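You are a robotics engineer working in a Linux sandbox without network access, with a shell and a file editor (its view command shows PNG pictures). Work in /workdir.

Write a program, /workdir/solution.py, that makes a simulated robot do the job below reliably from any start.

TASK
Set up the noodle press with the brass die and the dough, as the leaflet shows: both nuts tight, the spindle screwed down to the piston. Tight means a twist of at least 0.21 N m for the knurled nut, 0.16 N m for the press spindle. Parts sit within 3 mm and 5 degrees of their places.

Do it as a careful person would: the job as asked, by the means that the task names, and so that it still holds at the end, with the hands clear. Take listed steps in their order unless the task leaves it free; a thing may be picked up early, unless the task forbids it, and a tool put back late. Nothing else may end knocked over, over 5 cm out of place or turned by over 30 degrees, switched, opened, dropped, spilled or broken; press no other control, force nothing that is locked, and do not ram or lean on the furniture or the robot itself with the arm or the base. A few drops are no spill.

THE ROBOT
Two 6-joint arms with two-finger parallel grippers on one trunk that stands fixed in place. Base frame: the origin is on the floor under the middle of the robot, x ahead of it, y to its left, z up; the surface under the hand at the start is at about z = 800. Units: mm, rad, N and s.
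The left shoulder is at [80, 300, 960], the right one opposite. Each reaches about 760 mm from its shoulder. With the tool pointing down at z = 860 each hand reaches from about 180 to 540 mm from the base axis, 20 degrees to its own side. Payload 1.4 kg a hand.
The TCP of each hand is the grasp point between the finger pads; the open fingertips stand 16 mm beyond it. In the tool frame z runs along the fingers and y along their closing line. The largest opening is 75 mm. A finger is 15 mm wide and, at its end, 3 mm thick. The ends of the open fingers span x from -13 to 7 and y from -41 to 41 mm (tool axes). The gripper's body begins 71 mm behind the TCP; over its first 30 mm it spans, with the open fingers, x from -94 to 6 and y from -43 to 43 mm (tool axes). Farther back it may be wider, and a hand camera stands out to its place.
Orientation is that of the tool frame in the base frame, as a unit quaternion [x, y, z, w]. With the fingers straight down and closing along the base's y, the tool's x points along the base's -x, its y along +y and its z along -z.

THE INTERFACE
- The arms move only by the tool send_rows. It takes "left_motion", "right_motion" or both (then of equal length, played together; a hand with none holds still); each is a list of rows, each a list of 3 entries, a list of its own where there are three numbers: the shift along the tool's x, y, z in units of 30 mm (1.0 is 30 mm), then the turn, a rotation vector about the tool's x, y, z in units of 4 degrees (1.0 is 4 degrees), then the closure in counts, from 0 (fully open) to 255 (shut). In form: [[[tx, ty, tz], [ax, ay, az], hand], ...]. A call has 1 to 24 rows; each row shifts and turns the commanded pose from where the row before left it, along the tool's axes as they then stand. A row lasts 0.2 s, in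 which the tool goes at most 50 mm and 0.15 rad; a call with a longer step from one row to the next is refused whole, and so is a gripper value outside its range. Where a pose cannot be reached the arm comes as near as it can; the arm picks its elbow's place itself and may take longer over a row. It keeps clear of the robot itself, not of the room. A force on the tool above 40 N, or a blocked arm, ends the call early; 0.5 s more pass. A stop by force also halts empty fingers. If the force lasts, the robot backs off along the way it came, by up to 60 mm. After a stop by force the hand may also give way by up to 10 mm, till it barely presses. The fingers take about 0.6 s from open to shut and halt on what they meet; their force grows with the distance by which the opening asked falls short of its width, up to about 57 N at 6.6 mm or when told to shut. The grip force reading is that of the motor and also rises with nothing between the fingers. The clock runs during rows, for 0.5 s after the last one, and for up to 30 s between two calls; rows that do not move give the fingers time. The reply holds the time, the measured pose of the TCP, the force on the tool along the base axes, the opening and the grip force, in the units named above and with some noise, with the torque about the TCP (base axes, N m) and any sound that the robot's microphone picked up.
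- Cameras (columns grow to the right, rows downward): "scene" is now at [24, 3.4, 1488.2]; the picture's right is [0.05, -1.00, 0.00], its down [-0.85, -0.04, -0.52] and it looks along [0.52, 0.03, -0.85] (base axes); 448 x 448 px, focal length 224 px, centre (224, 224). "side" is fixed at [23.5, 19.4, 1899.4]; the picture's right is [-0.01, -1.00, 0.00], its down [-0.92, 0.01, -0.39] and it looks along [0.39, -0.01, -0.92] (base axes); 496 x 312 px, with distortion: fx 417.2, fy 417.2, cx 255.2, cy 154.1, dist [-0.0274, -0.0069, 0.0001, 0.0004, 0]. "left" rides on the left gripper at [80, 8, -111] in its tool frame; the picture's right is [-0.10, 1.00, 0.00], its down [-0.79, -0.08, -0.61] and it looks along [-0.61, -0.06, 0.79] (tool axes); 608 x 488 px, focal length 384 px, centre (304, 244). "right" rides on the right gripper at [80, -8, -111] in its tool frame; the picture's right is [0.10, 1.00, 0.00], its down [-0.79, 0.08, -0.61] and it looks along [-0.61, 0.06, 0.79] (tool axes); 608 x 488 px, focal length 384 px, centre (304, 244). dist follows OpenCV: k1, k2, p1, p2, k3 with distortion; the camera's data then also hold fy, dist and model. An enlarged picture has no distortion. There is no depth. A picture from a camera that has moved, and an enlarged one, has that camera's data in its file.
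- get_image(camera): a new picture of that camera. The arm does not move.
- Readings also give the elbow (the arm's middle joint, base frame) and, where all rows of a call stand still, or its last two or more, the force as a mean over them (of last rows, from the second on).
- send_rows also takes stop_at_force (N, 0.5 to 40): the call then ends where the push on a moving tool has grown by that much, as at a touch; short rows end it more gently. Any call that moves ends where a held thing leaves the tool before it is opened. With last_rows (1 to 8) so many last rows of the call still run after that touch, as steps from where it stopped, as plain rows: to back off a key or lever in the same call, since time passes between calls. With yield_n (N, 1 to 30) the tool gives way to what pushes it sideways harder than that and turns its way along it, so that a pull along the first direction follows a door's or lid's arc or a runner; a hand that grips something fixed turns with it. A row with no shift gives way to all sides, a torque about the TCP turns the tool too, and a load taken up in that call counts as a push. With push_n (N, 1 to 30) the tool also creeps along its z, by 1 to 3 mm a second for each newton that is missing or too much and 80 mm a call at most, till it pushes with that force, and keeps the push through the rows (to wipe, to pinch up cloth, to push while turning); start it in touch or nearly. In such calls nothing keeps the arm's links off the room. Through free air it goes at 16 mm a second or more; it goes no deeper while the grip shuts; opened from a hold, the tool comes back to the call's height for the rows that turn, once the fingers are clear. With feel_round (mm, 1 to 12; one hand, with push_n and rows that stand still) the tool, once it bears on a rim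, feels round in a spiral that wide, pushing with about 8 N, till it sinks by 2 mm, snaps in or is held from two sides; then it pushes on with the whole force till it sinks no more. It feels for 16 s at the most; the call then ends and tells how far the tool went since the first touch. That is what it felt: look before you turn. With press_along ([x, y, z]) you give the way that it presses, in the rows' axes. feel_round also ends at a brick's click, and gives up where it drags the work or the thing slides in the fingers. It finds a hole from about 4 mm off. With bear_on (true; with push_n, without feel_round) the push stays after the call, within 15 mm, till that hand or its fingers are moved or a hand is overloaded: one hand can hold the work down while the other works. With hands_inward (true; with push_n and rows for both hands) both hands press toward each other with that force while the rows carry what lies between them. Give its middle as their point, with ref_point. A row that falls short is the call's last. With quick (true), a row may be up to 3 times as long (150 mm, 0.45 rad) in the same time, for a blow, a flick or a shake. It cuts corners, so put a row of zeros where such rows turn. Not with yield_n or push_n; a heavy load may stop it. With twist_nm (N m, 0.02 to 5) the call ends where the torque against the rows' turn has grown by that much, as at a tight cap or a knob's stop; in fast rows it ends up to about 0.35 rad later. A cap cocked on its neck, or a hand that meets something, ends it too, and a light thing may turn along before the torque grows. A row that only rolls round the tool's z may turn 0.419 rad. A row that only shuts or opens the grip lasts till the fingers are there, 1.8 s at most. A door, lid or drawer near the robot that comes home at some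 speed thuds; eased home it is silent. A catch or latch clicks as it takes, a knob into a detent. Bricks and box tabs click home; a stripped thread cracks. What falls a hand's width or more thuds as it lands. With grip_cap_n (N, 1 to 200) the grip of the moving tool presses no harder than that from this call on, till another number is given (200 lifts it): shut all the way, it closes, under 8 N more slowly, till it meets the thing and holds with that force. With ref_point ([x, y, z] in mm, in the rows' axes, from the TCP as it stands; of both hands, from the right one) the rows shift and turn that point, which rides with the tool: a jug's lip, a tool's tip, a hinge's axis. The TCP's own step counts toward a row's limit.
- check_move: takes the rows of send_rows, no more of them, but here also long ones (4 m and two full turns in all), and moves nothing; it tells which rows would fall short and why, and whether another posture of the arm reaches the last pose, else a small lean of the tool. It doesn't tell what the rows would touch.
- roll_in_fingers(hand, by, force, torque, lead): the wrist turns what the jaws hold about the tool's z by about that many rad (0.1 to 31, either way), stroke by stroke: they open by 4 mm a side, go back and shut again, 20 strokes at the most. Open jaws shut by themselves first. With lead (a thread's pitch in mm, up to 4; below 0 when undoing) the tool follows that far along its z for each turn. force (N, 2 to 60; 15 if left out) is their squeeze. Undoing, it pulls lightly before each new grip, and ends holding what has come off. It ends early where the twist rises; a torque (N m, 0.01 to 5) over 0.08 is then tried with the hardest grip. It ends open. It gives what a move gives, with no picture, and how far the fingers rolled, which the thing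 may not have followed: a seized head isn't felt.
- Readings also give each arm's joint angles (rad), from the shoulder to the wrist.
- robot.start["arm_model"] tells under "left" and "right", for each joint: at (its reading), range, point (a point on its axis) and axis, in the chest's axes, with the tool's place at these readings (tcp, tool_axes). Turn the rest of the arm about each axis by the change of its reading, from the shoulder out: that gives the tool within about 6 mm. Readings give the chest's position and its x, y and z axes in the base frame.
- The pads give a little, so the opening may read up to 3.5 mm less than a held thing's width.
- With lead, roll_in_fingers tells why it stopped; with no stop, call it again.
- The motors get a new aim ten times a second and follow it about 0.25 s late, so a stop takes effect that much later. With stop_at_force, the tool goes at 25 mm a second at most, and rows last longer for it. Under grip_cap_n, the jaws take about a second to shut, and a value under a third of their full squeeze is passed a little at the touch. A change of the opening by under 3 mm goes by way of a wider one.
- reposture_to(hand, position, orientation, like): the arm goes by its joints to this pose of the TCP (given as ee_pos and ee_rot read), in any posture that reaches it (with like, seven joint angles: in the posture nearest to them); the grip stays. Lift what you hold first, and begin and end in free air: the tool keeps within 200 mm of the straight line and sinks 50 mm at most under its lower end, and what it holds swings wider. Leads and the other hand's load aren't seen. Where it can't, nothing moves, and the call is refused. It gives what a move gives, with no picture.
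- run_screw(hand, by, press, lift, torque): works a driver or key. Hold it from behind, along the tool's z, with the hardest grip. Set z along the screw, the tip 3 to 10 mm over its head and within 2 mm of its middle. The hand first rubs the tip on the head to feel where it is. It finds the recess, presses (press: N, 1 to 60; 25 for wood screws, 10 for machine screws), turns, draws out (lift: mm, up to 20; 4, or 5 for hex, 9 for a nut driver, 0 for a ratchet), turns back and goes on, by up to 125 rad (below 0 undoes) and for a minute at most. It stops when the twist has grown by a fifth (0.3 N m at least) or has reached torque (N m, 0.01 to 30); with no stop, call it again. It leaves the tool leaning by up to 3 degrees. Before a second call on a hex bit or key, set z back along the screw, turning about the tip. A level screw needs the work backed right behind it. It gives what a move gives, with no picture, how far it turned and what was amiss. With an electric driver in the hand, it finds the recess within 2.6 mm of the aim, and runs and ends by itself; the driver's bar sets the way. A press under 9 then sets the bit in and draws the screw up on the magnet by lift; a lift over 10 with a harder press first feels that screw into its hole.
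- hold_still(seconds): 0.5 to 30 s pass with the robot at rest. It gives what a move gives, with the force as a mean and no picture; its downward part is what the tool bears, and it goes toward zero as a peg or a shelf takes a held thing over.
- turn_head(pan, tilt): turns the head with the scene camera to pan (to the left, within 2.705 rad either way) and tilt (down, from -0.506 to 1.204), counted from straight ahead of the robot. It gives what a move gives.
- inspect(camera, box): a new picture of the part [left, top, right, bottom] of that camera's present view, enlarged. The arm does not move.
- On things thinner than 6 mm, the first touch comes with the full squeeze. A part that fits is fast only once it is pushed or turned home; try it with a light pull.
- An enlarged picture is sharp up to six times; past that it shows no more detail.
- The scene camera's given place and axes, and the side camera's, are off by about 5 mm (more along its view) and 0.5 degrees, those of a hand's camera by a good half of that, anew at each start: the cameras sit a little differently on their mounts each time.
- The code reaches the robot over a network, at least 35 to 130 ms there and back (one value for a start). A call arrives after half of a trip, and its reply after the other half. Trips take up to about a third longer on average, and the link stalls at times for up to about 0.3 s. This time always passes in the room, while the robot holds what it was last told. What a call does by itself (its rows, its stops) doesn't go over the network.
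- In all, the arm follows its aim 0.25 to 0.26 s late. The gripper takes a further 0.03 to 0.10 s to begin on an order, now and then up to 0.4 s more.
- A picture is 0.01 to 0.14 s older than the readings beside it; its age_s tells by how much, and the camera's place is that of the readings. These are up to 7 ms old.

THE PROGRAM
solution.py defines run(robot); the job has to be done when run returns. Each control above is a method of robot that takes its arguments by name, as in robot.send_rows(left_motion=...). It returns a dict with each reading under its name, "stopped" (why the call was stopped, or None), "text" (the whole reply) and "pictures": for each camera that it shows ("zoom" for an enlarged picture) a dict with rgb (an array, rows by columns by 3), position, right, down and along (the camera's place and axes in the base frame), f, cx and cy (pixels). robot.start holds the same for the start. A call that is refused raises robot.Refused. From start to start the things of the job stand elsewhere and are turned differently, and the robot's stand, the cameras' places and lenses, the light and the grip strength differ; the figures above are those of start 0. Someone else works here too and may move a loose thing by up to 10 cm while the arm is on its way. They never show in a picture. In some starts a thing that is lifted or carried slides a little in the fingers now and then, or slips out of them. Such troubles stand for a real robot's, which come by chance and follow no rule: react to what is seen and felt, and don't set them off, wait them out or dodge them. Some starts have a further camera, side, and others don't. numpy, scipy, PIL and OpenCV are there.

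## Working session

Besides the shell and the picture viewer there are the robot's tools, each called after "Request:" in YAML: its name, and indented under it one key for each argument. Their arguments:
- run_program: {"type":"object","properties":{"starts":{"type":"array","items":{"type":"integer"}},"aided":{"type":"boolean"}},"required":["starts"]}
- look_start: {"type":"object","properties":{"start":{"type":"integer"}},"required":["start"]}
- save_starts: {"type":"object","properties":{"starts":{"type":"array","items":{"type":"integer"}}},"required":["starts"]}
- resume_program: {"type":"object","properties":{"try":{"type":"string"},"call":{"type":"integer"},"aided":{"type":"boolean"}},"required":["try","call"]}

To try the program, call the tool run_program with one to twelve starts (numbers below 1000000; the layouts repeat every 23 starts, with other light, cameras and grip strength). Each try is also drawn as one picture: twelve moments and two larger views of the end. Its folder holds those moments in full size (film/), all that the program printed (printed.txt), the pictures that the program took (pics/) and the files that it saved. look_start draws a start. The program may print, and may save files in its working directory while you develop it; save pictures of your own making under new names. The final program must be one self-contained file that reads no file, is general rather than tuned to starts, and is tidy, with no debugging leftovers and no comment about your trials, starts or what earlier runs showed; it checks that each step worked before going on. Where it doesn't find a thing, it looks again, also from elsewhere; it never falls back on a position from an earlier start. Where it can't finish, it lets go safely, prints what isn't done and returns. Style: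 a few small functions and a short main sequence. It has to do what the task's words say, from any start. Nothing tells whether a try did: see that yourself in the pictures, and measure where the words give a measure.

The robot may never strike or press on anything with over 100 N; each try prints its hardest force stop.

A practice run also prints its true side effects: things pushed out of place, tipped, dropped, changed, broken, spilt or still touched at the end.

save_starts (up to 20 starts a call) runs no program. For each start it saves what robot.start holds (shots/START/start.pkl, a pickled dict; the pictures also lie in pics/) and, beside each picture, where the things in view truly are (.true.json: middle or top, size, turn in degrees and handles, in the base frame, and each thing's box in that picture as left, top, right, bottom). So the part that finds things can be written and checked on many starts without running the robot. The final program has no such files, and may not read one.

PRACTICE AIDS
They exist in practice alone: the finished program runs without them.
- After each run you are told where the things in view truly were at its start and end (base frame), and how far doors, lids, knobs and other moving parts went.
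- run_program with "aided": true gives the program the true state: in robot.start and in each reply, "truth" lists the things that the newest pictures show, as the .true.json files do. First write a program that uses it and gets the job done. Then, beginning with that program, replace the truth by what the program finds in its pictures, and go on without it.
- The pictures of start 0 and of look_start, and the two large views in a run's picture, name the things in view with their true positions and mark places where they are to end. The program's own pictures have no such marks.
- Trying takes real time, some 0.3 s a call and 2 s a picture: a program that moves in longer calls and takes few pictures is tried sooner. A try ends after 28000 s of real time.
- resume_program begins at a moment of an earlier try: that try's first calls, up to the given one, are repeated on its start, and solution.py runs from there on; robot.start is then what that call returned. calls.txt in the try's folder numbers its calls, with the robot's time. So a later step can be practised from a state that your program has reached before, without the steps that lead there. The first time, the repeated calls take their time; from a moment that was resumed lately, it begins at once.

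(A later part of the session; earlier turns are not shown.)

```bash
cd /workdir && cat src/d_vision.py src/e_arm.py
```

```text
# ---------------------------------------------------------------- pictures

def ramp(x, low, high):
    return np.clip((x - low) / (high - low), 0, 1)


def colour_maps(rgb):
    """How well each pixel agrees with each material's colour, from 0 to 1."""
    level = np.log(cv2.GaussianBlur(rgb.astype(np.float32), (0, 0), .8) + 8)
    red, blue = level[..., 0] - level[..., 1], level[..., 2] - level[..., 1]
    return {'any': np.ones_like(red),
            'green': ramp(-red, .03, .2) * ramp(-blue, -.25, -.1),
            'brass': ramp(-blue, .3, .7) * ramp(-red, -.65, -.45) * ramp(level[..., 0], 3.6, 4.1),
            'wood': ramp(-blue, .25, .45) * ramp(red, .12, .25) * ramp(-red, -.9, -.7),
            'blue': ramp(blue, .1, .3) * ramp(-red, .1, .3),
            'red': ramp(red, .45, .75),
            'black': ramp(-level.max(2), -5.1, -4.4) * ramp(-abs(red) - abs(blue), -.9, -.6)}


class View:
    """A picture, together with the node of the camera that took it."""

    def __init__(self, picture, camera):
        self.camera, self.rgb = camera, np.asarray(picture['rgb'])
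        self.f, self.centre = picture['f'], np.array([picture['cx'], picture['cy']]) - .5
        self.size = np.array(self.rgb.shape[1::-1])
        self.image = cv2.GaussianBlur(16 * np.sqrt(self.rgb.astype(np.float32) + 12), (0, 0), .7)
        self.colours, self.cache = colour_maps(self.rgb), {}

    def project(self, points):
        seen = apply(inv(self.camera.pose()), points)
        return self.centre + self.f * seen[..., :2] / np.maximum(seen[..., 2:], 1)

    def contains(self, pixels, margin=4):
        return ((pixels > margin) & (pixels < self.size - 1 - margin)).all(-1)

    def sample(self, image, pixels):
        grid = pixels.astype(np.float32)
        return cv2.remap(image, grid[..., 0], grid[..., 1], cv2.INTER_LINEAR,
                         borderMode=cv2.BORDER_REPLICATE)

    def edge_maps(self, colour, blur):
        """For eight directions, how near each pixel is to an edge beside that colour."""
        if 'edges' not in self.cache:
            gx, gy = (cv2.Sobel(self.image, cv2.CV_32F, *d) / 8 for d in ((1, 0), (0, 1)))
            xx, xy, yy = ((a * b).sum(2) for a, b in ((gx, gx), (gx, gy), (gy, gy)))
            slope = np.array([np.sqrt(abs(xx * c * c + 2 * xy * c * s + yy * s * s)) for c, s in
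                              np.float32([(np.cos(a), np.sin(a)) for a in np.arange(8) * np.pi / 8])])
            slope = (slope - 1.5 * np.roll(slope, 4, 0) - .8).clip(0)
            self.cache['edges'] = slope / (slope + 6)
        if (colour, blur) not in self.cache:
            beside = .2 + .8 * cv2.dilate(self.colours[colour], np.ones((5, 5)))
            maps = np.array([cv2.GaussianBlur(m * beside, (0, 0), blur) for m in self.cache['edges']])
            maps[:, [0, -1]] = maps[:, :, [0, -1]] = 0
            self.cache[colour, blur] = np.minimum(maps * np.hypot(blur, 1.2), 1).astype(np.float16)
        return self.cache[colour, blur]

    def support(self, edges, pixels, blur):
        """The mean edge response for each of many placings (pixels: placings, points, 2)."""
        u, v = np.moveaxis(np.clip(pixels + .5, 0, self.size - 1).astype(int), -1, 0)
        way = np.round(np.arctan2(edges.normal[:, 1], edges.normal[:, 0]) * 8 / np.pi).astype(int) % 8
        total = 0.
        for colour in set(edges.colour):
            own = edges.colour == colour
            total += self.edge_maps(colour, blur)[way[own], v[:, own], u[:, own]].sum(1, dtype=float)
        return total / len(way)

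    def nearest_edges(self, edges, reach):
        """Searches across the model's edges: the offset to a real edge, and its strength."""
        steps = np.arange(-reach - 3, reach + 3.01, .5)
        across = edges.pixel[:, None] + steps[:, None] * edges.normal[:, None]
        along = edges.normal[:, None, ::-1] * (1, -1)
        profile = sum(self.sample(self.image, across + k * along) for k in (-1.2, 0, 1.2)) / 3
        slope = norm(profile[:, 5:-3] - profile[:, 3:-5])[:, 1:-1]
        beside = np.zeros(across.shape[:2])
        for colour in set(edges.colour):
            own = edges.colour == colour
            beside[own] = self.sample(self.colours[colour], across[own])
        beside = .2 + .8 * np.maximum(beside[:, 1:-11], beside[:, 11:-1])
        left, middle, right, steps = slope[:, :-2], slope[:, 1:-1], slope[:, 2:], steps[6:-6]
        strength = ramp(middle, 2, 10) * beside * (middle > left) * (middle >= right)
        merit = strength * np.minimum(middle, 40) ** .5 * np.exp(-2 * (steps / reach) ** 2)
        best = np.arange(len(merit)), merit.argmax(1)
        bend = np.minimum(left[best] - 2 * middle[best] + right[best], -1e-6)
        return steps[best[1]] + np.clip((left[best] - right[best]) / bend / 4, -.3, .3), strength[best]


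class Edges:
    """The points of some parts' edges that a view should show."""

    def __init__(self, view, parts, others=(), most=None):
        eye = view.camera.pose()[:3, 3]
        bodies = [(body.solids, body.pose()) for body in (*parts, *others)]
        rows, colour, owner = [], [], []
        for index, (solids, T) in enumerate(bodies[:len(parts)]):
            for solid in solids:
                for edge in solid.edges(apply(inv(T), eye)):
                    rows.append(np.c_[apply(T, edge[:, :3]), edge[:, 3:] @ T[:3, :3].T,
                                      np.full(len(edge), len(rows))])
                    colour += [solid.colour] * len(edge)
                    owner += [index] * len(edge)
        rows = np.vstack(rows)
        shown = np.flatnonzero(view.contains(view.project(rows[:, :3])))
        for solids, T in bodies:
            start = apply(inv(T), rows[shown, :3])
            way = apply(inv(T), eye) - start
            length = norm(way)[:, None]
            free = np.ones(len(shown), bool)
            for solid in solids:
                if solid.distance(apply(inv(T), eye)) > 0:
                    free &= ~solid.blocks(start, way / length)
            shown = shown[free]
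        if most:
            shown = shown[::len(shown) // most + 1]
        self.parts, self.point, self.group = parts, rows[shown, :3], rows[shown, 6].astype(int)
        self.colour, self.owner = np.array(colour)[shown], np.array(owner)[shown]
        self.pixel = view.project(self.point)
        tangent = view.project(self.point + .1 * rows[shown, 3:6]) - self.pixel
        self.stretch = 10 * norm(tangent)                       # pixels per mm along the edge
        self.normal = tangent[:, ::-1] * (-1, 1) / (norm(tangent)[:, None] + 1e-9)
        self.scale = view.f / norm(self.point - eye)            # pixels per mm

    def jacobian(self, view):
        """How each pixel (points, 2) moves with the belief's state."""
        T = view.camera.pose()
        seen = apply(inv(T), self.point)
        rate = (T[:3, :2].T - (seen[:, :2] / seen[:, 2:])[..., None] * T[:3, 2]) \
            * (view.f / seen[:, 2])[:, None, None]
        twist = np.concatenate([rate, np.cross((self.point - ORIGIN)[:, None], rate)], 2)
        relative = np.array([part.jacobian() for part in self.parts]) - view.camera.jacobian()
        return twist @ relative[self.owner]


def anneal(view, edges, J):
    """A random search, coarse to fine, for the state that lays the edges on the picture's."""
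    _, gain, basis = np.linalg.svd(J.reshape(-1, J.shape[2]), full_matrices=False)
    gain /= np.sqrt(len(J))
    basis, gain = basis[gain > .3], gain[gain > .3]
    if not len(gain):
        return np.zeros(J.shape[2])
    J = (J @ basis.T).reshape(-1, len(gain)).T.astype(np.float32)
    random = np.random.default_rng(0)
    blurs = [b for b in (8, 5, 3) if gain[0] > 2 * b] + [1.8, 1.]
    tries = 1.2 * random.normal(size=(6000 if gain[0] > 6 else 1500, len(gain)))
    for blur in np.repeat(blurs, 2):
        pixels = edges.pixel + (tries @ J).reshape(len(tries), -1, 2)
        merit = 150 * view.support(edges, pixels, blur) - (tries ** 2).sum(1) / 2
        best = tries[np.argsort(-merit)[:50]]
        jitter = np.minimum(.6 * blur / gain, .6) * random.uniform(.2, 1.3, (1200, 1))
        tries = np.r_[best, np.repeat(best, 24, 0) + jitter * random.normal(size=jitter.shape)]
    return best[0] @ basis


def fit(view, parts, others=(), need=.3):
    """Corrects the belief by one picture. Returns the share of the edges that matched;
    under `need`, the belief stays as it was."""
    belief = view.camera.belief
    before, root = belief.values(), belief.root()
    edges = Edges(view, parts, others, most=160)
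    if len(edges.point) < 16:
        return 0.
    state = anneal(view, edges, edges.jacobian(view) @ root)
    for reach in (4, 3, 2.5, 2, 2):
        belief.set(before, root @ state)
        edges = Edges(view, parts, others)
        if len(edges.point) < 16:
            belief.set(before)
            return 0.
        slack = np.hypot(.3, .15 * edges.scale)                 # the models' own error, pixels
        reach += round(2 * np.median(slack) - .8)
        offset, strength = view.nearest_edges(edges, reach)
        match = strength / (1 + (offset / (.35 * reach)) ** 2) ** 2
        fellows = np.bincount(edges.group, match)[edges.group]
        weight = match / (.5 / np.minimum(edges.stretch, 1) + .5 * fellows * slack ** 2)
        J = (edges.normal[:, :, None] * edges.jacobian(view)).sum(1) @ root
        information = J.T @ (weight[:, None] * J) + np.eye(len(state))
        state = np.linalg.solve(information, J.T @ (weight * (offset + J @ state)))
    view.last = edges, match, state
    if match.mean() < need:
        belief.set(before)
    else:
        belief.set(before, root @ state)
        belief.cov = root @ np.linalg.solve(information, root.T)
    return match.mean()


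# ---------------------------------------------------------------- the arms

JOINTS = [0, 1, 3, 4, 5, 6]
FRICTION = np.array([6, 24, 18, 22, 18, 16]) * 1e-3     # how far each joint trails its aim
PLAY = np.full(6, .12 * DEG)                            # what the calibration leaves unexplained


class Arm:
    """One arm: its kinematics, its estimated errors, and the rows that move it."""

    def __init__(self, robot, belief, name):
        self.robot, self.belief, self.name = robot, belief, name
        self.side = 1 if name == 'left' else -1
        model, chest = robot.start['arm_model'][name], robot.start['chest position']
        self.home, self.range = np.array(model['at'])[JOINTS], np.array(model['range'])[JOINTS]
        self.points = np.array(model['point'])[JOINTS] + chest
        self.axes = np.array(model['axis'])[JOINTS]
        self.axes /= norm(self.axes)[:, None]
        self.tool = frame(np.add(model['tcp'], chest), rot(rotvec(np.transpose(model['tool_axes']))))
        self.value = np.zeros(18)                       # per joint: zero error, sag, play
        belief.add(self, np.r_[np.array([1, 2, 2, 3, 3, 3]) * DEG, np.full(6, .002), PLAY])
        self.q, self.closure, self.held, self.checked = self.home, 0, None, False
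        self.leads = np.array([-FRICTION, FRICTION])    # aim less reading, going down and going up
        self.read(robot.start)
        self.aim = self.chain(self.q)[0]
        self.mount = inv(self.aim) @ camera_pose(robot.start['pictures'][name])
        self.camera = Node(belief, self, self.mount, spread(2.5, 3, .3, .3))

    def chain(self, q):
        """The tool's pose and the joints' points and axes, for one or many sets of angles."""
        turn = (np.atleast_2d(q) - self.home)[:, :, None, None]
        T, points, axes = np.tile(np.eye(4), (len(turn), 1, 1)), [], []
        for j, (point, axis) in enumerate(zip(self.points, self.axes)):
            points.append(T[:, :3, :3] @ point + T[:, :3, 3])
            axes.append(T[:, :3, :3] @ axis)
            K, link = np.cross(np.eye(3), axis), np.tile(np.eye(4), (len(turn), 1, 1))
            link[:, :3, :3] += np.sin(turn[:, j]) * K + (1 - np.cos(turn[:, j])) * (K @ K)
            link[:, :3, 3] = point - link[:, :3, :3] @ point
            T = T @ link
        result = T @ self.tool, np.stack(points, 1), np.stack(axes, 1)
        return result if np.ndim(q) == 2 else [item[0] for item in result]

    def load(self, q):
        """Roughly the torque of the arm's own weight on each joint, N m."""
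        _, points, axes = self.chain(q)
        arms = points[..., None, 1:, :] - points[..., :, None, :]
        masses = np.triu(np.tile([.5, 1., .8, .5, .6], (6, 1)))
        return .0098 * (np.cross(arms, -UP) * axes[..., None, :] * masses[..., None]).sum((-1, -2))

    def true(self, q):
        return q + self.value[:6] + self.value[6:12] * self.load(q) + self.value[12:]

    def solve(self, poses, start=None):
        """The angles that give these poses, and by how much they fall short."""
        poses = np.reshape(poses, (-1, 4, 4))
        q = np.tile(self.home if start is None else start, (len(poses), 1))
        if start is None:
            dx, dy = (poses[:, :2, 3] - 120 * poses[:, :2, 2] - self.points[0, :2]).T
            q[:, 0] = np.arctan2(dy, dx) * self.axes[0, 2]
        for _ in range(25):
            T, points, axes = self.chain(q)
            miss = np.c_[poses[:, :3, 3] - T[:, :3, 3],
                         200 * rotvec(poses[:, :3, :3] @ np.swapaxes(T[:, :3, :3], 1, 2))]
            if norm(miss).max() < .01:
                break
            J = np.concatenate([np.cross(axes, T[:, None, :3, 3] - points), 200 * axes], 2)
            step = np.linalg.solve(J @ np.swapaxes(J, 1, 2) + 30 * np.eye(6), J @ miss[..., None])[..., 0]
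            q = np.clip(q + step / np.maximum(abs(step).max(1, keepdims=True) / .5, 1), *self.range.T)
        return q, norm(miss)

    def angles(self, poses, start=None):
        """The readings at which the tool truly has these poses, and the room left to the limits."""
        q, miss = self.solve(poses, start)
        q = 2 * q - self.true(q)
        low = np.maximum(self.range[:, 0], [-9, -9, .45, -9, .25, -9])
        high = np.minimum(self.range[:, 1], [9, 9, 2.7, 9, 2.9, 9])
        return q, np.where(miss < .5, np.minimum(q - low, high - q).min(1), -1)

    @staticmethod
    def changed(value, change):
        return value + change

    def pose(self):
        if self.cached[0] is not self.value:
            self.cached = self.value, self.chain(self.true(self.q))
        return self.cached[1][0]

    def jacobian(self):
        self.pose()
        _, points, axes = self.cached[1]
        twists = np.c_[np.cross(axes, ORIGIN - points), axes].T
        J = np.zeros((6, len(self.belief.cov)))
        J[:, self.slots] = np.c_[twists, twists * self.load(self.q), twists]
        return J

    def locate(self, reading, joints=None):
        """Takes in a reading of the tool's pose and, if given, the coarser one of the joints."""
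        q = self.solve(reading, self.q)[0][0]
        if joints is not None:
            T, points, axes = self.chain(q)
            J = np.c_[np.cross(axes, T[:3, 3] - points), 70 * axes]
            q = q + np.linalg.solve(J @ J.T / 150 ** 2 + np.eye(6), np.array(joints)[JOINTS] - q)
        keep = np.exp(-abs(q - self.q) / .2 - 1e-3)
        self.belief.loosen(self.slots[12:], PLAY * np.sqrt(1 - keep ** 2), keep)
        self.q, self.value, self.cached = q, self.value * np.r_[np.ones(12), keep], (None, None)

    def read(self, reply):
        def own(key):
            return np.array(reply[f'{self.name}_{key}'], float)
        self.locate(frame(own('ee_pos'), Rotation.from_quat(own('ee_rot')).as_matrix()), own('joint angles'))
        self.force, self.torque = own('ft_force'), own('ft_torque')
        self.opening = float(own('opening'))
        self.solids = hand_solids(round(self.opening))

    def rows_to(self, aims):
        """Rows that lead the commanded pose through these poses, in steps that are allowed."""
        rows, passed = [], [self.aim]
        for aim in aims:
            start = passed[-1]
            whole = inv(start) @ aim
            count = int(max(norm(whole[:3, 3]) / 48, norm(rotvec(whole[:3, :3])) / .145)) + 1
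            for k in range(1, count + 1):
                passed.append(between(start, aim, k / count))
                step = inv(passed[-2]) @ passed[-1]
                rows.append([(step[:3, 3] / 30).tolist(), (rotvec(step[:3, :3]) / (4 * DEG)).tolist(),
                             int(self.closure)])
        return rows, passed

    def send(self, aims, **options):
        """Plays commanded poses, one a row. Returns why the arm stopped early, or None."""
        rows, passed = self.rows_to(aims)
        for first in range(0, len(rows), 24):
            reply = self.robot.send_rows(**{self.name + '_motion': rows[first:first + 24]}, **options)
            self.read(reply)
            self.aim = passed[min(first + 24, len(rows))]
            if reply['stopped'] or 'push_n' in options:
                self.resync()
                return reply['stopped']
        return None

    def follow(self, path, rest=2, free=True, **options):
        """Moves along joint angles, one set a row, each joint led by what its friction takes.
        A move in free air also teaches how much that is."""
        aims, start, way = [], self.q, np.zeros(6)
        for step, q in zip(np.diff([start, *path], axis=0), path):
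            way = np.clip(way + step / .004, -1, 1)
            lead = self.leads.mean(0) + way * np.ptp(self.leads, axis=0) / 2
            aims.append(np.clip(q + lead, self.range[:, 0] + .01, self.range[:, 1] - .01))
        stopped = self.send(self.chain(np.array(aims + aims[-1:] * rest))[0], **options)
        if free and not stopped:
            way = np.where(abs(way) == 1, way, np.sign(self.q - start) * (abs(self.q - start) > .006))
            self.leads += .4 * (way == [[-1], [1]]) * (aims[-1] - self.q - self.leads).clip(-.03, .03)
            half = np.clip(np.ptp(self.leads, axis=0) / 2, .6 * FRICTION, 1.8 * FRICTION)
            self.leads = self.leads.mean(0) + np.array([-half, half])
        return stopped

    def sweep(self, stations, speed=40., **options):
        """Moves through sets of joint angles, easing in and out; speed is in mm a row."""
        stations = np.vstack([self.q, stations])
        poses = self.chain(stations)[0]
        turns = norm(rotvec(poses[1:, :3, :3] @ np.swapaxes(poses[:-1, :3, :3], 1, 2)))
        lengths = np.maximum(norm(np.diff(poses[:, :3, 3], axis=0)), 330 * turns) + 1e-6
        marks = np.r_[0, np.cumsum(lengths)]
        count = int(marks[-1] / speed) + 2
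        pace = np.cumsum(np.minimum(np.minimum(np.arange(count), np.arange(count)[::-1]) + .7, 2))
        path = np.array([np.interp(pace / pace[-1] * marks[-1], marks, q) for q in stations.T]).T
        return self.follow(path, **options)

    def glide(self, goal, speed=15., **options):
        """Moves the tool straight to a pose."""
        start = self.pose()
        count = int(norm(goal[:3, 3] - start[:3, 3]) / 25) + 1
        path, room = self.angles([between(start, goal, k / count) for k in range(1, count + 1)], self.q)
        if room.min() < -.15:
            raise Failed(f'the {self.name} hand cannot reach')
        return self.sweep(path, speed, **options)

    def above(self, q, height):
        """These readings with the fingertips higher by the shoulder alone."""
        T, points, axes = self.chain(q)
        return q + np.eye(6)[1] * height / np.cross(axes[1], apply(T, TIP) - points[1])[2]

    def rise(self, height, speed=8., **options):
        """Moves up or down by the shoulder alone; friction keeps the other joints where they are."""
        path = np.linspace(self.q, self.above(self.q, height), int(abs(height) / speed) + 2)
        return self.follow(path[1:], **options)

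    def nudge(self, change):
        """Shifts some joints a little. They stick and slip, so each backs off and comes in anew."""
        goal, back = self.q + change, -.022 * np.sign(abs(change))
        self.follow([goal + back, goal + back, goal + back / 2, goal])

    def resync(self):
        """Gives the arm an absolute aim where it stands; a stop or a search leaves that unknown."""
        self.aim = self.chain(self.q + self.leads.mean(0))[0]
        self.read(self.robot.reposture_to(
            hand=self.name, position=self.aim[:3, 3].tolist(), like=np.insert(self.q, 2, 0).tolist(),
            orientation=Rotation.from_matrix(self.aim[:3, :3]).as_quat().tolist()))

    def grip(self, opening, force=200):
        self.closure = round(255 * (1 - np.clip(opening / 75, 0, 1)))
        self.send([self.aim], grip_cap_n=force)

    def offset(self, tool, point):
        """How the shoulder and two wrist joints must turn to bring a point of the tool to where
        the pose `tool` has it, and how far sideways each of the two would carry it."""
        T, points, axes = self.chain(self.true(self.q))
        rates = np.cross(axes, apply(T, point) - points)[[1, 3, 4]]
        sunk = apply(T, point)
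        drop = (apply(tool, point) - sunk)[2] / rates[0, 2]
        sunk = points[1] + rot(drop * axes[1]) @ (sunk - points[1])
        change = np.linalg.solve(rates.T, apply(tool, point) - sunk)
        sideways = rates[1:] - rates[0] * rates[1:, 2:] / rates[0, 2]
        return change[1:], change[1:] * norm(sideways)

    def line_up(self, tool, point, tolerance):
        """Sets the wrist so that the shoulder alone would lower a point of the tool to its goal."""
        for attempt in range(9):
            change, miss = self.offset(tool, point)
            if norm(miss) < tolerance * (1 + .1 * attempt):
                break
            self.nudge(np.r_[0, 0, 0, change.clip(-.08, .08) * (abs(miss) > .6 * tolerance), 0])


def camera_pose(picture):
    axes = np.c_[picture['right'], picture['down'], picture['along']]
    return frame(picture['position'], rot(rotvec(axes)))


def leaning(azimuth, lean):
    """The tool pointing down and, by `lean`, toward `azimuth`; the fingers close level."""
    return rot(azimuth * UP) @ rot([0, np.pi - lean, 0])
```

```bash
cd /workdir && cat src/f_cell.py src/g_plan.py src/h_skills.py
```

```text
# ---------------------------------------------------------------- the work cell

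SIGHT = np.array([-.36, 0, .93])        # a hand camera's line of sight clear of the fingers


class Cell:
    """The robot, the things before it, and the ways to see them and to move among them."""

    def __init__(self, robot):
        self.robot, self.belief = robot, Belief()
        self.lenses, self.busy = robot.start['pictures'], None
        self.table = Node(self.belief, None, raised(np.eye(4), TABLE), spread(0, 1.5))
        self.arms = [Arm(robot, self.belief, name) for name in ('left', 'right')]
        self.parts = {name: Part(self.belief, name, name.replace('second ', ''))
                      for name in (*SHAPES, 'second nut')}
        picture = robot.turn_head(pan=0., tilt=1.) and robot.get_image(camera='scene')['pictures']['scene']
        self.head = Node(self.belief, None, camera_pose(picture), spread(4, 6, .5, .5))

    def known(self, but=()):
        return [part for part in self.parts.values() if part.known and part not in but]

    def view(self, arm=None, points=None):
        """A picture from a hand or the head, enlarged to hold the points if any are given."""
        name, camera = (arm.name, arm.camera) if arm else ('scene', self.head)
        if points is None:
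            picture = self.robot.get_image(camera=name)['pictures'][name]
        else:
            lens, seen = self.lenses[name], apply(inv(camera.pose()), points)
            size = np.array(lens['rgb'].shape[1::-1])
            pixels = size / 2 + lens['f'] * seen[:, :2] / np.maximum(seen[:, 2:], 1)
            half = size / 2 * np.clip(((np.ptp(pixels, axis=0) + 16) / size).max(), 1 / 6, 1)
            middle = np.clip((pixels.min(0) + pixels.max(0)) / 2, half, size - half)
            box = np.r_[np.ceil(middle - half), middle + half].astype(int).tolist()
            picture = self.robot.inspect(camera=name, box=box)['pictures']['zoom']
        if arm:
            arm.locate(camera_pose(picture) @ inv(arm.mount))
        return View(picture, camera)

    def match(self, view, parts, need=.3):
        return fit(view, parts, self.known(but=parts) + self.arms, need)

    def look(self, arm, *parts, need=.3):
        """Corrects the belief by a hand's picture of these parts; tells whether they were there."""
        return self.match(self.view(arm), list(parts), need) >= need

    def press(self):
        """The stand and what is on it."""
        stand = self.parts['stand']
        return [part for part in self.parts.values() if stand in (part, part.parent)]

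    def clearance(self, arm, q, opening, ignore=(), load=True):
        """For each set of readings, the least gap between the arm with its load and the rest."""
        tool, joints, _ = arm.chain(arm.true(q))
        balls = hand_balls(opening, arm.side)
        if arm.held and load:
            corners = apply(arm.held.value, arm.held.corners())
            balls = np.r_[balls, np.c_[corners, np.ones(len(corners))]]
        links = [joints[:, 4], joints[:, 3]] + [joints[:, 3] + k * (joints[:, 2] - joints[:, 3])
                                                for k in (.25, .5)]
        points = np.concatenate([apply(tool, balls[:, :3]), np.stack(links, 1)], 1)
        radii = np.r_[balls[:, 3], np.full(len(links), 45)]
        if not load:                                # at work the fingers may be just above things
            points[:, :32, 2] += np.tile([10, 8, 5, 2, 0, 0, 0, 0], 4)
        gaps = points[..., 2] - self.table.pose()[2, 3] - radii
        for part in self.known(but=(arm.held, *ignore)):
            local = apply(inv(part.pose()), points)
            corners = part.corners()
            near = ((local > corners.min(0) - 85) & (local < corners.max(0) + 85)).all(-1)
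            for solid in part.solids if near.any() else ():
                gaps[near] = np.minimum(gaps[near], solid.distance(local[near]) - radii[near.nonzero()[1]])
        return gaps.min(1)

    def travel(self, arm, goal, speed=40.):
        """Takes the arm to these readings by the best of some ways over and round things."""
        best = np.inf, None
        for rise, fall, fold in np.ndindex(5, 5, 3):
            up = np.eye(6)[1] * -.15
            stations = np.array([arm.q, arm.q + rise * up, goal + fall * up, goal])
            stations[1:3, 1:3] += fold * np.array([-.2, .2])
            path = np.vstack([np.linspace(a, b, n, endpoint=False) for a, b, n in
                              zip(stations, stations[1:], (5, 16, 5))] + [goal])
            steps = norm(np.diff(arm.chain(path)[0][:, :3, 3], axis=0))
            if steps.sum() > best[0] or ((path < arm.range[:, 0]) | (path > arm.range[:, 1])).any():
                continue
            gaps = self.clearance(arm, path, arm.opening)
            cost = steps.sum() + steps @ (35 - np.minimum(gaps[1:], gaps[:-1])).clip(0) ** 2 / 30
            if cost < best[0] and gaps.min() >= min(3, gaps[0] - 1, gaps[-1] - 1):
                best = cost, path
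        if best[1] is None:
            raise Failed(f'the {arm.name} hand finds no free way')
        if arm.sweep(best[1][1:], speed):
            raise Failed(f'the {arm.name} hand met something on its way')

    def park(self, arm):
        self.travel(arm, arm.angles(frame((250, 520 * arm.side, 1050),
                                          leaning(50 * DEG * arm.side, 25 * DEG)))[0][0])

    def use(self, arm):
        """Clears the other arm away; an arm's first job is to look at the stand, to learn its errors."""
        if self.busy not in (None, arm):
            self.park(self.busy)
        self.busy, stand = arm, self.parts['stand']
        if not arm.checked:
            middle = stand.pose()[:3, 3] + 90 * UP
            dx, dy, _ = middle - arm.points[0]
            R = leaning(np.arctan2(dy, dx), 35 * DEG)
            self.travel(arm, arm.angles(frame(middle - R @ (380 * SIGHT + arm.mount[:3, 3]), R))[0][0])
            if not self.look(arm, *self.press()):
                raise Failed('the stand is not where it was')
            arm.checked = True


# ---------------------------------------------------------------- choosing hand and grasp

LEANS = np.array([10, 20, 28, 35, 41, 46, 52, 60, 68]) * DEG
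AZIMUTHS = np.arange(36) * 10 * DEG


def grasp(kind, azimuth, lean):
    """The tool's pose in the frame of an upright part."""
    R = leaning(azimuth, lean)
    return frame([np.cos(azimuth), np.sin(azimuth), GRIPS[kind][0]] - R @ TIP, R)


def rate(cell, arm, part, pose, opening, headroom):
    """For each lean and azimuth, how well the hand holds the part at a pose; 0 if it cannot."""
    tools = pose @ np.array([grasp(part.kind, a, lean) for lean in LEANS for a in AZIMUTHS])
    merit = np.zeros(len(tools))
    outward = (tools[:, :2, 3] - arm.points[0, :2]) * tools[:, :2, 2]
    tried = np.flatnonzero(outward.sum(1) > -.3 * norm(outward))
    q, room = arm.angles(tools[tried])
    room = np.minimum(room, arm.angles(raised(tools[tried], headroom))[1] + .1)
    tried, q, room = tried[room > .04], q[room > .04], room[room > .04]
    if len(tried):
        ignore = [part] + [cell.parts['barrel']] * (part.kind == 'piston')
        gap = cell.clearance(arm, q, opening, ignore, load=False)
        merit[tried] = np.minimum(room / .3, 1) ** .5 * np.clip(gap / 13, 0, 1)
    return merit.reshape(len(LEANS), len(AZIMUTHS))


def clockwise_room(merit):
    """For each lean and azimuth, the number of steps that the hand can go on clockwise."""
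    return np.cumprod([np.roll(merit, k, 1) > .3 for k in range(20)], 0)[1:].sum(0)


def plan_move(cell, part, start, goal, thread=False):
    """The best way to take a part from one pose to another with one grasp:
    its merit, the arm, the grasp and the goal turned as it suits that grasp."""
    width, best = GRIPS[part.kind][1], (0, None, None, None)
    steps = np.arange(len(AZIMUTHS))
    allowed = np.ones((len(steps), len(steps)))
    if part.kind == 'yoke' and goal[2, 3] > TABLE + 50:
        allowed *= (steps[:, None] - steps) % 18 == 0
    if part.kind == 'spindle':
        allowed *= steps[:, None] % 9 == 0
    for arm in cell.arms:
        take = rate(cell, arm, part, start, min(width + 30, 75), 40)
        give = rate(cell, arm, part, goal, min(width + 16, 75), 25)
        if thread:
            give = give ** .3 * np.minimum(clockwise_room(give) / 13, 1)
        merit = take[:, :, None] * give[:, None] * allowed * np.cos(LEANS / 2)[:, None, None]
        lean, a, b = np.unravel_index(merit.argmax(), merit.shape)
        if merit.max() > best[0]:
            best = (merit.max(), arm, grasp(part.kind, AZIMUTHS[a], LEANS[lean]),
                    goal @ turned(AZIMUTHS[b] - AZIMUTHS[a]))
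    return best


# ---------------------------------------------------------------- taking and placing

def readings(arm, tool):
    q, room = arm.angles(tool)
    if room[0] < -.1:
        raise Failed(f'the {arm.name} hand cannot reach')
    return q[0]


def home_in(cell, arm, target, point, parts, tolerance):
    """Lines the hovering tool up over the pose that `target()` gives, looking until it is there."""
    for attempt in range(4):
        if not cell.look(arm, *parts):
            raise Failed(f'the {parts[0].name} is not where it was')
        if norm(arm.offset(target(), point)[1]) < tolerance * (1.2 + .25 * attempt):
            break
        arm.line_up(target(), point, tolerance)


def height_over(arm, tool):
    return (apply(arm.pose(), TIP) - apply(tool, TIP))[2]


def lower(arm, tool, tolerance=2.):
    """Goes down until the fingertips are at the height of a pose."""
    for attempt in range(6):
        height = height_over(arm, tool)
        if abs(height) < tolerance * (1 + .1 * attempt):
            break
        if height < 0:
            arm.rise(8 - height)
        arm.rise(-height_over(arm, tool))


def take(cell, arm, part, hold):
    """Picks a part up with the given grasp."""
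    height, width, force = GRIPS[part.kind]
    above = part.corners()[:, 2].max() - height + 9
    arm.grip(min(width + 30, 75))
    cell.travel(arm, readings(arm, raised(part.pose() @ hold @ frame(-80 * UP), 40)))
    part.loosen(spread(2, 0, 0, 1))
    if not cell.look(arm, part):
        raise Failed(f'the {part.name} is not where it was')
    arm.sweep([arm.above(readings(arm, part.pose() @ hold), above + 5)], 20)
    home_in(cell, arm, lambda: part.pose() @ hold, TIP, [part], 1.5)
    lower(arm, part.pose() @ hold)
    arm.grip(0, force)
    if not -5 < arm.opening - width < 3:
        raise Failed(f'the grip on the {part.name} missed')
    seen = inv(arm.pose()) @ part.pose()
    seen[1, 3] = 0
    part.put(arm, arm.pose() @ seen, spread(1.5, 1, 2, 2 * (part.kind in ('yoke', 'spindle'))))
    arm.held = part
    arm.glide(raised(arm.pose(), 55 if part.kind == 'spindle' else 30), 10)
    if not cell.look(arm, part, need=.2):
        raise Failed(f'the {part.name} is not in the hand')


def let_go(cell, arm, parent, pose):
    """Opens the fingers and draws the hand back; the part is expected at the pose."""
    part = arm.held
    arm.grip(min(GRIPS[part.kind][1] + 16, 75), 200)
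    part.put(parent, pose, spread(1, 1, 1, 1))
    arm.held = None
    arm.rise(25, 12)
    arm.glide(arm.pose() @ frame(-50 * UP))


def insert(cell, arm, part, spot):
    """Puts the held part into its place; `spot` is its plan position and turn on the stand."""
    stand, (touch, release, rest) = cell.parts['stand'], SEATS[part.kind]

    def tool(height):
        return raised(stand.pose() @ spot, height) @ inv(part.value)

    def state(tag):
        part.loosen(spread(.7, .7, 1.5, .5))
        cell.look(arm, part, *cell.press())
        say(tag, 'pose', (inv(stand.pose() @ spot) @ part.pose())[:3, 3], 'tilt', tilt(part.pose()) / DEG, arm.force)
        return part.pose()[2, 3] - stand.pose()[2, 3]

    cell.travel(arm, arm.above(readings(arm, tool(touch)), 40))
    part.loosen(spread(1, 1, 1.5, 1))
    if not cell.look(arm, *cell.press()) or not cell.look(arm, part, need=.2):
        raise Failed(f'the {part.name} or the stand is not where it was')
    arm.sweep([arm.above(readings(arm, tool(touch)), 14)], 12)
    checkpoint(cell, 'over_' + part.name)
    for _ in range(3):
        home_in(cell, arm, lambda: frame(_ST.get('off', (0, 0, 0))) @ tool(touch), part.value[:3, 3], [part, *cell.press()], .7)
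        depth = min(touch - release, 6)
        arm.rise(-height_over(arm, tool(touch - depth)) - 3, speed=4, free=False)
        if state('dip') < touch - depth / 2:
            break
        arm.send([arm.aim] * 2, push_n=6, feel_round=4, press_along=(-arm.pose()[2, :3]).tolist())
        say(_ST['felt'])
        if state('felt') < touch - depth / 2:
            break
        arm.rise(14)
    else:
        raise Failed(f'the {part.name} does not go in')
    if height_over(arm, tool(release)) > 2:
        arm.rise(-height_over(arm, tool(release)), speed=6, free=False)
        state('deep')


def install(cell, name):
    part, stand = cell.parts[name], cell.parts['stand']
    _, release, rest = SEATS[part.kind]
    merit, arm, hold, goal = plan_move(cell, part, part.pose(), raised(stand.pose(), release))
    say('PLAN', name, merit, arm.name, 180 - tilt(hold) / DEG)
    spot = inv(stand.pose()) @ raised(goal, -release)
    cell.use(arm)
    take(cell, arm, part, hold)
    insert(cell, arm, part, spot)
    let_go(cell, arm, stand, raised(stand.pose() @ spot, rest))
    cell.look(arm, *cell.press())
```

```bash
cd /workdir && cat build.py dev/tail.py dev/m3.py dev/lib.py dev/p1.py dev/sim.py lg.sh mont.py
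```

```text
import sys,glob,base64,zlib
# build.py [dev-main.py [checkpoint.pkl]]
s=''.join(open(f).read() for f in sorted(glob.glob('/workdir/src/[a-z]_*.py')))
if len(sys.argv)>1:
    s+='\n_run=globals().get("run")\n'+open('/workdir/dev/tail.py').read()
    if len(sys.argv)>2: s+='CK=zlib.decompress(base64.b64decode(%r))\n'%base64.b64encode(zlib.compress(open(sys.argv[2],'rb').read()))
    s+=open(sys.argv[1]).read()
else: s=s.replace('    view.last = edges, match, state\n','')
compile(s,'solution.py','exec');open('/workdir/solution.py','w').write(s)


# ================================================================ DEV
import pickle,sys,types,time,base64,zlib,io,traceback
np.set_printoptions(precision=2,suppress=True,linewidth=170)
_LOG=[];_TXT=open('log.txt','w');_N=[0];_ST={}
def say(*a):
    print('%5.0f #%d'%(_ST.get('t',0),_N[0]),*a,file=_TXT,flush=True)
class Spy:
    def __init__(s,r): s._r=r; s.start=r.start; s.Refused=r.Refused
    def __getattr__(s,n):
        f=getattr(s._r,n)
        def g(**k):
            r=f(**k);_N[0]+=1;_ST['t']=r.get('time_s',_ST.get('t',0));_ST['reply']=r
            if 'push_n' in k or 'twist_nm' in k: _ST['felt']=[l for l in r['text'].split('\n') if not l.startswith(('left_','right_','time_s','chest','head'))]
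            if r.get('truth'): _ST['truth']=r['truth']
            if r.get('pictures'): _ST['pic']=list(r['pictures'].values())[0]
            if r.get('stopped'): say('STOP',n,r['stopped'])
            if 'heard' in r or 'sound' in r: say('SOUND',r.get('heard'),r.get('sound'))
            elif any(w in r.get('text','') for w in ('thud','click','crack')): say('TEXT',[l for l in r['text'].split('\n') if any(w in l for w in ('thud','click','crack'))])
            return r
        return g
class _P(pickle.Pickler):
    def persistent_id(s,o):
        if isinstance(o,Spy): return 'robot'
        if isinstance(o,(type,types.FunctionType)) and globals().get(o.__name__) is o and o.__module__==Spy.__module__: return o.__name__
class _U(pickle.Unpickler):
    def persistent_load(s,i): return s.robot if i=='robot' else globals()[i]
    def find_class(s,m,n):
        if n=='_make': return _make
        return super().find_class(m,n)
def _make(c): return object.__new__(c)
def _reduce(s,o):
    if isinstance(o,(Cell,Belief,Node,Arm,Solid)): return _make,(type(o),),o.__dict__
    return NotImplemented
_P.reducer_override=_reduce
def _dumps(o):
    sys.modules.setdefault(_make.__module__,types.ModuleType(_make.__module__))._make=_make
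    b=io.BytesIO();p=_P(b);pid=p.persistent_id;p.dump(o);return b.getvalue()
_P.persistent_id=lambda s,o,f=_P.persistent_id: None if o is _make else f(s,o)
def _loads(b,robot=None):
    u=_U(io.BytesIO(b));u.robot=robot;return u.load()
def checkpoint(cell,tag):
    cell.lenses={k:dict(f=v['f'],rgb=np.zeros(v['rgb'].shape[:2]+(0,))) for k,v in cell.lenses.items()}
    open(f'ck_{tag}.pkl','wb').write(_dumps((cell,_N[0])));say('CHECKPOINT',tag)
def _draw(v,text,flip):
    im=np.ascontiguousarray(v.rgb[...,::-1])
    if hasattr(v,'last'):
        for u,w in zip(v.last[0].pixel,v.last[1]): cv2.circle(im,tuple(int(x) for x in u*8),6,(0,255,255) if w>.3 else (0,0,255),-1,cv2.LINE_AA,3)
    if flip: im=np.ascontiguousarray(im[::-1,::-1])
    cv2.putText(im,text,(3,14),0,.5,(255,0,255),1,cv2.LINE_AA);return im
_match=Cell.match
def _m(self,view,parts,need=.3):
    rel=lambda:[apply(inv(view.camera.pose()),p.pose()[:3,3]) for p in parts]
    state=_dumps(self) if _ST.get('keep') else None
    a=rel();q=_match(self,view,parts,need);b=rel();names='+'.join(p.name for p in parts)
    cam=getattr(view.camera.parent,'name','scene');k=len(_LOG)
    say('  fit',k,cam,'f%d'%view.f,names,'q %.2f'%q,'z %.1f'%(norm(view.last[2]) if hasattr(view,'last') else -1),*[np.round(y-x,1) for x,y in zip(a,b)])
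    cv2.imwrite('f%03d.jpg'%k,_draw(view,f'{k} {names} {q:.2f}',cam!='scene'))
    _LOG.append(1)
    if state: pickle.dump(dict(state=state,pic=_ST['pic'],cam=cam,parts=[p.name for p in parts]),open('s%03d.pkl'%k,'wb'))
    return q
Cell.match=_m
_line=Arm.line_up
def _s(self,tool,point,tol):
    n=_N[0];a=self.offset(tool,point)[1];_line(self,tool,point,tol)
    say('  line_up',_N[0]-n,a.round(1),'->',self.offset(tool,point)[1].round(1),'leads',*np.round(self.leads*1e3).astype(int))
Arm.line_up=_s
_lower=lower
def lower(arm,tool,*a):
    n=_N[0];_lower(arm,tool,*a);say('  lower',_N[0]-n,(apply(arm.pose(),TIP)-apply(tool,TIP)).round(1))
NAMES={'press stand':'stand','round noodle die':'die','flat noodle die':'spare die','press barrel':'barrel','rice dough roll':'dough','press piston':'piston','press yoke':'yoke','knurled nut':'nut','press spindle':'spindle','spindle block':'block','dough board':'board'}
def from_truth(cell):
    cell.view()
    for t in {(t['name'],t['name']=='knurled nut' and tuple(t['centre'])):t for t in cell.robot.start.get('truth',[])+_ST['truth']}.values():
        n=NAMES.get(t['name'])
        if not n: continue
        if n=='nut' and cell.parts[n].known: n='second nut'
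        cell.parts[n].put(cell.table,frame((*t['centre'][:2],t['foot_top_z'][0]))@turned(t['yaw']*DEG),spread(4,0 if t['foot_top_z'][0]<802 else .7,0,2 if n in('stand','yoke','spindle','block','board') else 0))
def run(robot):
    try: dev(Spy(robot))
    except Exception: say(traceback.format_exc());print('EXC')

_send=Arm.send
def _sd(self,aims,**k):
    r=_send(self,aims,**k)
    with open('joints.txt','a') as f: print(_N[0],self.side,*self.solve(self.aim,self.q)[0][0].round(4),*self.q.round(4),*self.force,*self.torque,file=f)
    return r
Arm.send=_sd
_grip=Arm.grip
def _g(self,o,*a,**k):
    _grip(self,o,*a,**k);say('  grip',o,'->',self.opening,_ST['reply'][self.name+'_gripper_force'],'F',self.force)
Arm.grip=_g
def truth(cell,*names):
    cell.view();say('TRUTH',*[(t['name'],t['centre'],t.get('yaw'),t.get('tilt'),t.get('foot_top_z')) for t in _ST.get('truth',[]) if NAMES.get(t['name']) in names])
def begin(robot):
    cell=Cell(robot)
    for arm in cell.arms:
        arm.resync();arm.glide(frame((400,300*arm.side,1050),leaning(0,25*DEG)),40);cell.park(arm)
    from_truth(cell);stand=cell.parts['stand']
    cell.match(cell.view(None,apply(stand.pose(),stand.corners())),[stand]);return cell
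def dev(robot):
    cell=begin(robot);_ST['keep']=1
    if cell.parts['stand'].pose()[0,3]<480: _ST['off']=(2,2,0)
    for n in ('die','barrel','dough','piston','yoke'):
        install(cell,n);truth(cell,n,'stand');checkpoint(cell,n)
import glob,pickle,os,sys
sys.path.insert(0,'/workdir/dev')
_src=''.join(open(f).read() for f in sorted(glob.glob('/workdir/src/[a-z]_*.py')))
_t=open('/workdir/dev/tail.py').read().replace("open('log.txt','w')","sys.stdout").replace("Cell.match=_m\n","")
open('/tmp/core_all.py','w').write(_src+_t)
exec(compile(_src+_t,'/tmp/core_all.py','exec'))
from vis0 import tile
def draw(v,k=1,flip=False,crop=None,text=None,last=None):
    im=cv2.resize(np.ascontiguousarray(v.rgb[...,::-1]),None,fx=k,fy=k,interpolation=cv2.INTER_CUBIC)
    for e,m,_ in (last or ([v.last] if hasattr(v,'last') else [])):
        for u,w in zip(e.pixel,m): cv2.circle(im,tuple(int(x) for x in ((u+.5)*k-.5)*8),7,(0,255,255) if w>.3 else (0,0,255),-1,cv2.LINE_AA,3)
    if crop: im=im[int(crop[1]*k):int(crop[3]*k),int(crop[0]*k):int(crop[2]*k)]
    if flip: im=im[::-1,::-1]
    im=np.ascontiguousarray(im)
    if text: cv2.putText(im,text,(3,12),0,.45,(255,0,255),1,cv2.LINE_AA)
    return im
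def load(run,k):
    d=pickle.load(open(glob.glob(f'/workdir/runs/{run}*/s{k:03d}.pkl')[0],'rb'));cell=_loads(d['state'])
    cam=cell.head if d['cam']=='scene' else cell.arms[d['cam']=='right'].camera
    return cell,View(d['pic'],cam),[cell.parts[n] for n in d['parts']]
class Fake:
    def __init__(s,start): s.start=start
def shape_fit(shots,kind,build,g,free,sched=(14,10,7,5,4,3,3,3),out='/workdir/v/a.png',cols=3,k=1,tiltsig=.3):
    "shots: list of (cell,view,part); part pose is free in each"
    g=dict(g)
    for it,reach in enumerate(sched):
        H=np.eye(len(free))*.5;b=np.zeros(len(free));keep=[]
        for cell,v,p in shots:
            SHAPES[kind]=build(g);E=Edges(v,[p],cell.known(but=[p])+cell.arms);E.colour[:]='any'
            off,st=v.nearest_edges(E,reach);w=st/(1+(off/(.3*reach))**2)**2;v.last=E,w,0
            T=p.pose();Jp=(E.normal[:,:,None]*E.jacobian(v)).sum(1)[:,p.slots]
            eye=apply(inv(T),v.camera.pose()[:3,3]);pts=lambda g:np.vstack([e[:,:3] for s in build(g) for e in s.edges(eye)])
            P0=pts(g);loc=apply(inv(T),E.point);idx=norm(loc[:,None]-P0).argmin(1);Jg=[]
            for n in free:
                P1=pts({**g,n:g[n]+1e-4});Jg.append(((v.project(apply(T,P1[idx]))-E.pixel)*E.normal).sum(1)/1e-4 if len(P1)==len(P0) else 0*w)
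            Jg=np.array(Jg).T.reshape(len(w),-1)*(it>0);p.acc=getattr(p,'acc',np.zeros(6))
            pw=1/spread(5,5,tiltsig,3)**2*4
            A=np.linalg.inv(Jp.T@(w[:,None]*Jp)+np.diag(pw));B=Jp.T@(w[:,None]*Jg);c=Jp.T@(w*off)-pw*p.acc
            H+=Jg.T@(w[:,None]*Jg)-B.T@A@B;b+=Jg.T@(w*off)-B.T@A@c;keep.append((A,B,c))
        dg=np.linalg.solve(H,b)
        for (cell,v,p),(A,B,c) in zip(shots,keep): d=A@(c-B@dg);p.acc=p.acc+d;p.value=p.changed(p.value,d)
        for n,d in zip(free,dg): g[n]+=d
    print(kind,{n:round(float(g[n]),2) for n in g},[round(float(v.last[1].mean()),2) for _,v,_ in shots])
    return g,[draw(v,k,flip=True) for _,v,_ in shots]
__all__=[k for k in globals() if not k.startswith('__')]
from lib import *
import json
def world(s):
    st=pickle.load(open(f'/workdir/shots/{s}/start.pkl','rb'));rb=Fake(st);rb.turn_head=lambda **k:1;rb.get_image=lambda camera:st
    cell=Cell(rb);th={}
    for f in glob.glob(f'/workdir/shots/{s}/pics/*.true.json'):
        for t in json.load(open(f))['things']: th[t['name'],tuple(t['centre'])]=t
    _ST['truth']=list(th.values());cell.view=lambda:0;from_truth(cell);return cell
if __name__=='__main__':
  for s in range(20):
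    cell=world(s);S=cell.parts['stand'].pose();out=[];t=time.time()
    for n in ('die','barrel','dough','piston','yoke','nut','second nut','spindle'):
        p=cell.parts[n]
        if not p.known: continue
        xs=(0,) if p.kind!='nut' else (-POST,POST) if n=='nut' else (-x,)
        ps=[(plan_move(cell,p,p.pose(),S@frame((x,0,SEATS[p.kind][1])),p.kind in('nut','spindle')),x) for x in xs]
        (m,arm,g,goal),x=max(ps,key=lambda a:a[0][0])
        out.append('%s %s'%(n[:3],'%.2f%s%d'%(m,arm.name[0],round(180-tilt(g)/DEG)) if arm else '----'))
        p.put(cell.parts['stand'],S@frame((x,0,SEATS[p.kind][2])),np.zeros(6))
    print(s,*out,'%.0fs'%(time.time()-t),sep=' | ')
"offline smoke test: a kinematic fake robot with blank pictures"
import sys,os,pickle,json,numpy as np
from scipy.spatial.transform import Rotation as Rot
os.makedirs('/tmp/simrun',exist_ok=True);os.chdir('/tmp/simrun')
G={'__name__':'solution'};exec(compile(open('/workdir/solution.py').read(),'/workdir/solution.py','exec'),G)
class R:
    class Refused(Exception): pass
    def __init__(s,n):
        s.start=pickle.load(open(f'/workdir/shots/{n}/start.pkl','rb'));s.st={k:v for k,v in s.start.items() if k not in('pictures','arm_model','text')}
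        th={}
        for f in ('scene','left','right','side'):
            p=f'/workdir/shots/{n}/pics/000_{f}.true.json'
            if os.path.exists(p):
                for t in json.load(open(p))['things']: th[t['name'],tuple(t['centre'])]=t
        s.truth=list(th.values());s.T={h:G['frame'](s.st[h+'_ee_pos'],Rot.from_quat(s.st[h+'_ee_rot']).as_matrix()) for h in('left','right')}
        s.M={h:np.linalg.inv(s.T[h])@G['camera_pose'](s.start['pictures'][h]) for h in s.T}
    def rep(s):
        for h,T in s.T.items(): s.st[h+'_ee_pos']=T[:3,3];s.st[h+'_ee_rot']=Rot.from_matrix(T[:3,:3]).as_quat()
        return dict(s.st)
    def send_rows(s,**k):
        for h in s.T:
            for t,a,c in k.get(h+'_motion',[]):
                assert np.linalg.norm(t)*30<=50 and np.linalg.norm(a)*4*np.pi/180<=.15
                s.T[h]=s.T[h]@G['frame'](np.array(t)*30,G['rot'](np.radians(a)*4));s.st[h+'_opening']=75*(1-c/255);s.st['time_s']+=.2
        s.st['time_s']+=.5;return s.rep()
    def turn_head(s,**k): return s.rep()
    def hold_still(s,**k): return s.rep()
    def reposture_to(s,hand,position,orientation,like=None): s.T[hand]=G['frame'](position,Rot.from_quat(orientation).as_matrix());return s.rep()
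    def pic(s,c):
        p=dict(s.start['pictures'][c]);p['rgb']=p['rgb']*0+100
        if c in s.T:
            T=s.T[c]@s.M[c];p.update(position=T[:3,3],right=T[:3,0],down=T[:3,1],along=T[:3,2])
        return p
    def get_image(s,camera): return dict(pictures={camera:s.pic(camera)},truth=s.truth)
    def inspect(s,camera,box): return dict(pictures={'zoom':s.pic(camera)},truth=s.truth)
G['run'](R(int(sys.argv[1])));print(open('log.txt').read()[-int(sys.argv[2]) if len(sys.argv)>2 else -3000:])
#!/bin/bash
# lg.sh runprefix start [grep -v pattern]
sed 's/\. / /g; s/\.\]/]/g; s/  */ /g; s/\[ /[/g; s/ \]/]/g; s/\(\.[0-9][0-9]\)[0-9]*/\1/g' runs/$1*_start$2/log.txt | grep -v -E "${3:-^$}" | cut -c1-${W:-200}
import sys
from PIL import Image, ImageDraw
def mont(out,files,cols=3,scale=1.0):
    ims=[Image.open(f).convert('RGB') for f in files]
    ims=[i.resize((int(i.width*scale),int(i.height*scale)),Image.LANCZOS) for i in ims]
    w=max(i.width for i in ims);h=max(i.height for i in ims)
    rows=(len(ims)+cols-1)//cols
    M=Image.new('RGB',(w*cols,h*rows))
    d=ImageDraw.Draw(M)
    for k,i in enumerate(ims):
        M.paste(i,(k%cols*w,k//cols*h)); d.text((k%cols*w+3,k//cols*h+3),'/'.join(files[k].split('/')[-3::2]),fill=(255,255,0))
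    M.save(out)
if __name__=='__main__':
    mont(sys.argv[1],sys.argv[4:],int(sys.argv[2]),float(sys.argv[3]))
```

```bash
cd /workdir && ls runs start0/pics shots/0 shots/0/pics && cat shots/0/pics/000_scene.true.json | head -c 3000
```

```text
runs:
002_start1
003_start0
004_start0
005_start0
005_start12
005_start2
006_start2
007_start0
008_start12
008_start2
009_start12
010_start12
010_start2
011_start12
012_start12
013_start12
013_start2

shots/0:
pics
start.pkl

shots/0/pics:
000_left.json
000_left.png
000_left.true.json
000_right.json
000_right.png
000_right.true.json
000_scene.json
000_scene.png
000_scene.true.json
000_side.json
000_side.png
000_side.true.json

start0/pics:
000_left.json
000_left.png
000_right.json
000_right.png
000_scene.json
000_scene.png
000_side.json
000_side.png
{"time_s": 0.0, "things": [{"name": "press stand", "centre": [435.0, 19.0, 895.0], "size": [180.0, 130.0, 190.0], "yaw": 149.0, "tilt": 0, "foot_top_z": [800.0, 990.0], "box": [194, 175, 253, 252]}, {"name": "round noodle die", "centre": [303.0, 348.0, 810.0], "size": [60.0, 60.0, 21.0], "yaw": 173.0, "tilt": 0, "foot_top_z": [800.0, 821.0], "box": [111, 243, 131, 262]}, {"name": "press barrel", "centre": [490.0, 199.0, 842.0], "size": [52.0, 52.0, 85.0], "yaw": 77.0, "tilt": 0, "foot_top_z": [800.0, 885.0], "box": [164, 190, 183, 216]}, {"name": "press piston", "centre": [277.0, 82.0, 817.0], "size": [44.0, 44.0, 34.0], "yaw": 92.0, "tilt": 0, "foot_top_z": [800.0, 834.0], "box": [195, 258, 209, 272]}, {"name": "press yoke", "centre": [499.0, -337.0, 809.0], "size": [162.0, 28.0, 18.0], "yaw": 4.0, "tilt": 0, "foot_top_z": [800.0, 818.0], "box": [316, 201, 332, 233]}, {"name": "knurled nut", "centre": [575.0, -213.0, 808.0], "size": [30.0, 29.0, 17.0], "yaw": 35.0, "tilt": 0, "foot_top_z":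 [800.0, 817.0], "box": [282, 191, 291, 199]}, {"name": "knurled nut", "centre": [271.0, -23.0, 808.0], "size": [30.0, 29.0, 17.0], "yaw": -75.0, "tilt": 0, "foot_top_z": [800.0, 817.0], "box": [230, 263, 240, 273]}, {"name": "press spindle", "centre": [470.0, -188.0, 854.0], "size": [56.0, 16.0, 84.0], "yaw": -99.0, "tilt": 0, "foot_top_z": [812.0, 896.0], "box": [279, 200, 296, 214]}, {"name": "dough board", "centre": [410.0, 310.0, 804.0], "size": [70.0, 70.0, 8.0], "yaw": -86.0, "tilt": 0, "foot_top_z": [800.0, 808.0], "box": [130, 218, 153, 236]}, {"name": "spindle block", "centre": [470.0, -188.0, 822.0], "size": [80.0, 80.0, 45.0], "yaw": -114.0, "tilt": 0, "foot_top_z": [800.0, 845.0], "box": [268, 205, 296, 231]}, {"name": "flat noodle die", "centre": [300.0, 205.0, 810.0], "size": [60.0, 60.0, 21.0], "yaw": -90.0, "tilt": 0, "foot_top_z": [800.0, 821.0], "box": [155, 246, 174, 265]}, {"name": "steel bowl", "centre": [540.0, -545.0, 830.0], "size": [122.0, 119.0, 61.0], "yaw": 90.0, "tilt": 0, "foot_top_z": [800.0, 861.0], "box": [364, 184, 392, 216]}, {"name": "leaflet", "centre": [699.0, 147.0, 933.0], "size": [420.0, 193.0, 265.0], "yaw": -90.0, "tilt": 0, "foot_top_z": [800.0, 1065.0], "box": [128, 98, 254, 189]}, {"name": "tea towel", "centre": [650.0, 568.0, 803.0], "corners": [[467.0, 655.0, 801.0], [508.0, 431.0, 802.0], [834.0, 485.0, 801.0], [789.0, 712.0, 801.0]], "top_z": 816.0, "box": [64, 168, 113, 208]}, {"name": "round chopping block", "centre": [420.0, -710.0, 825.0], "size": [220.0, 220.0, 50.0], "yaw": 90.0, "tilt": 0, "foot_top_z": [800.0, 850.0], "box": [432, 204, 448, 267]}]}
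```

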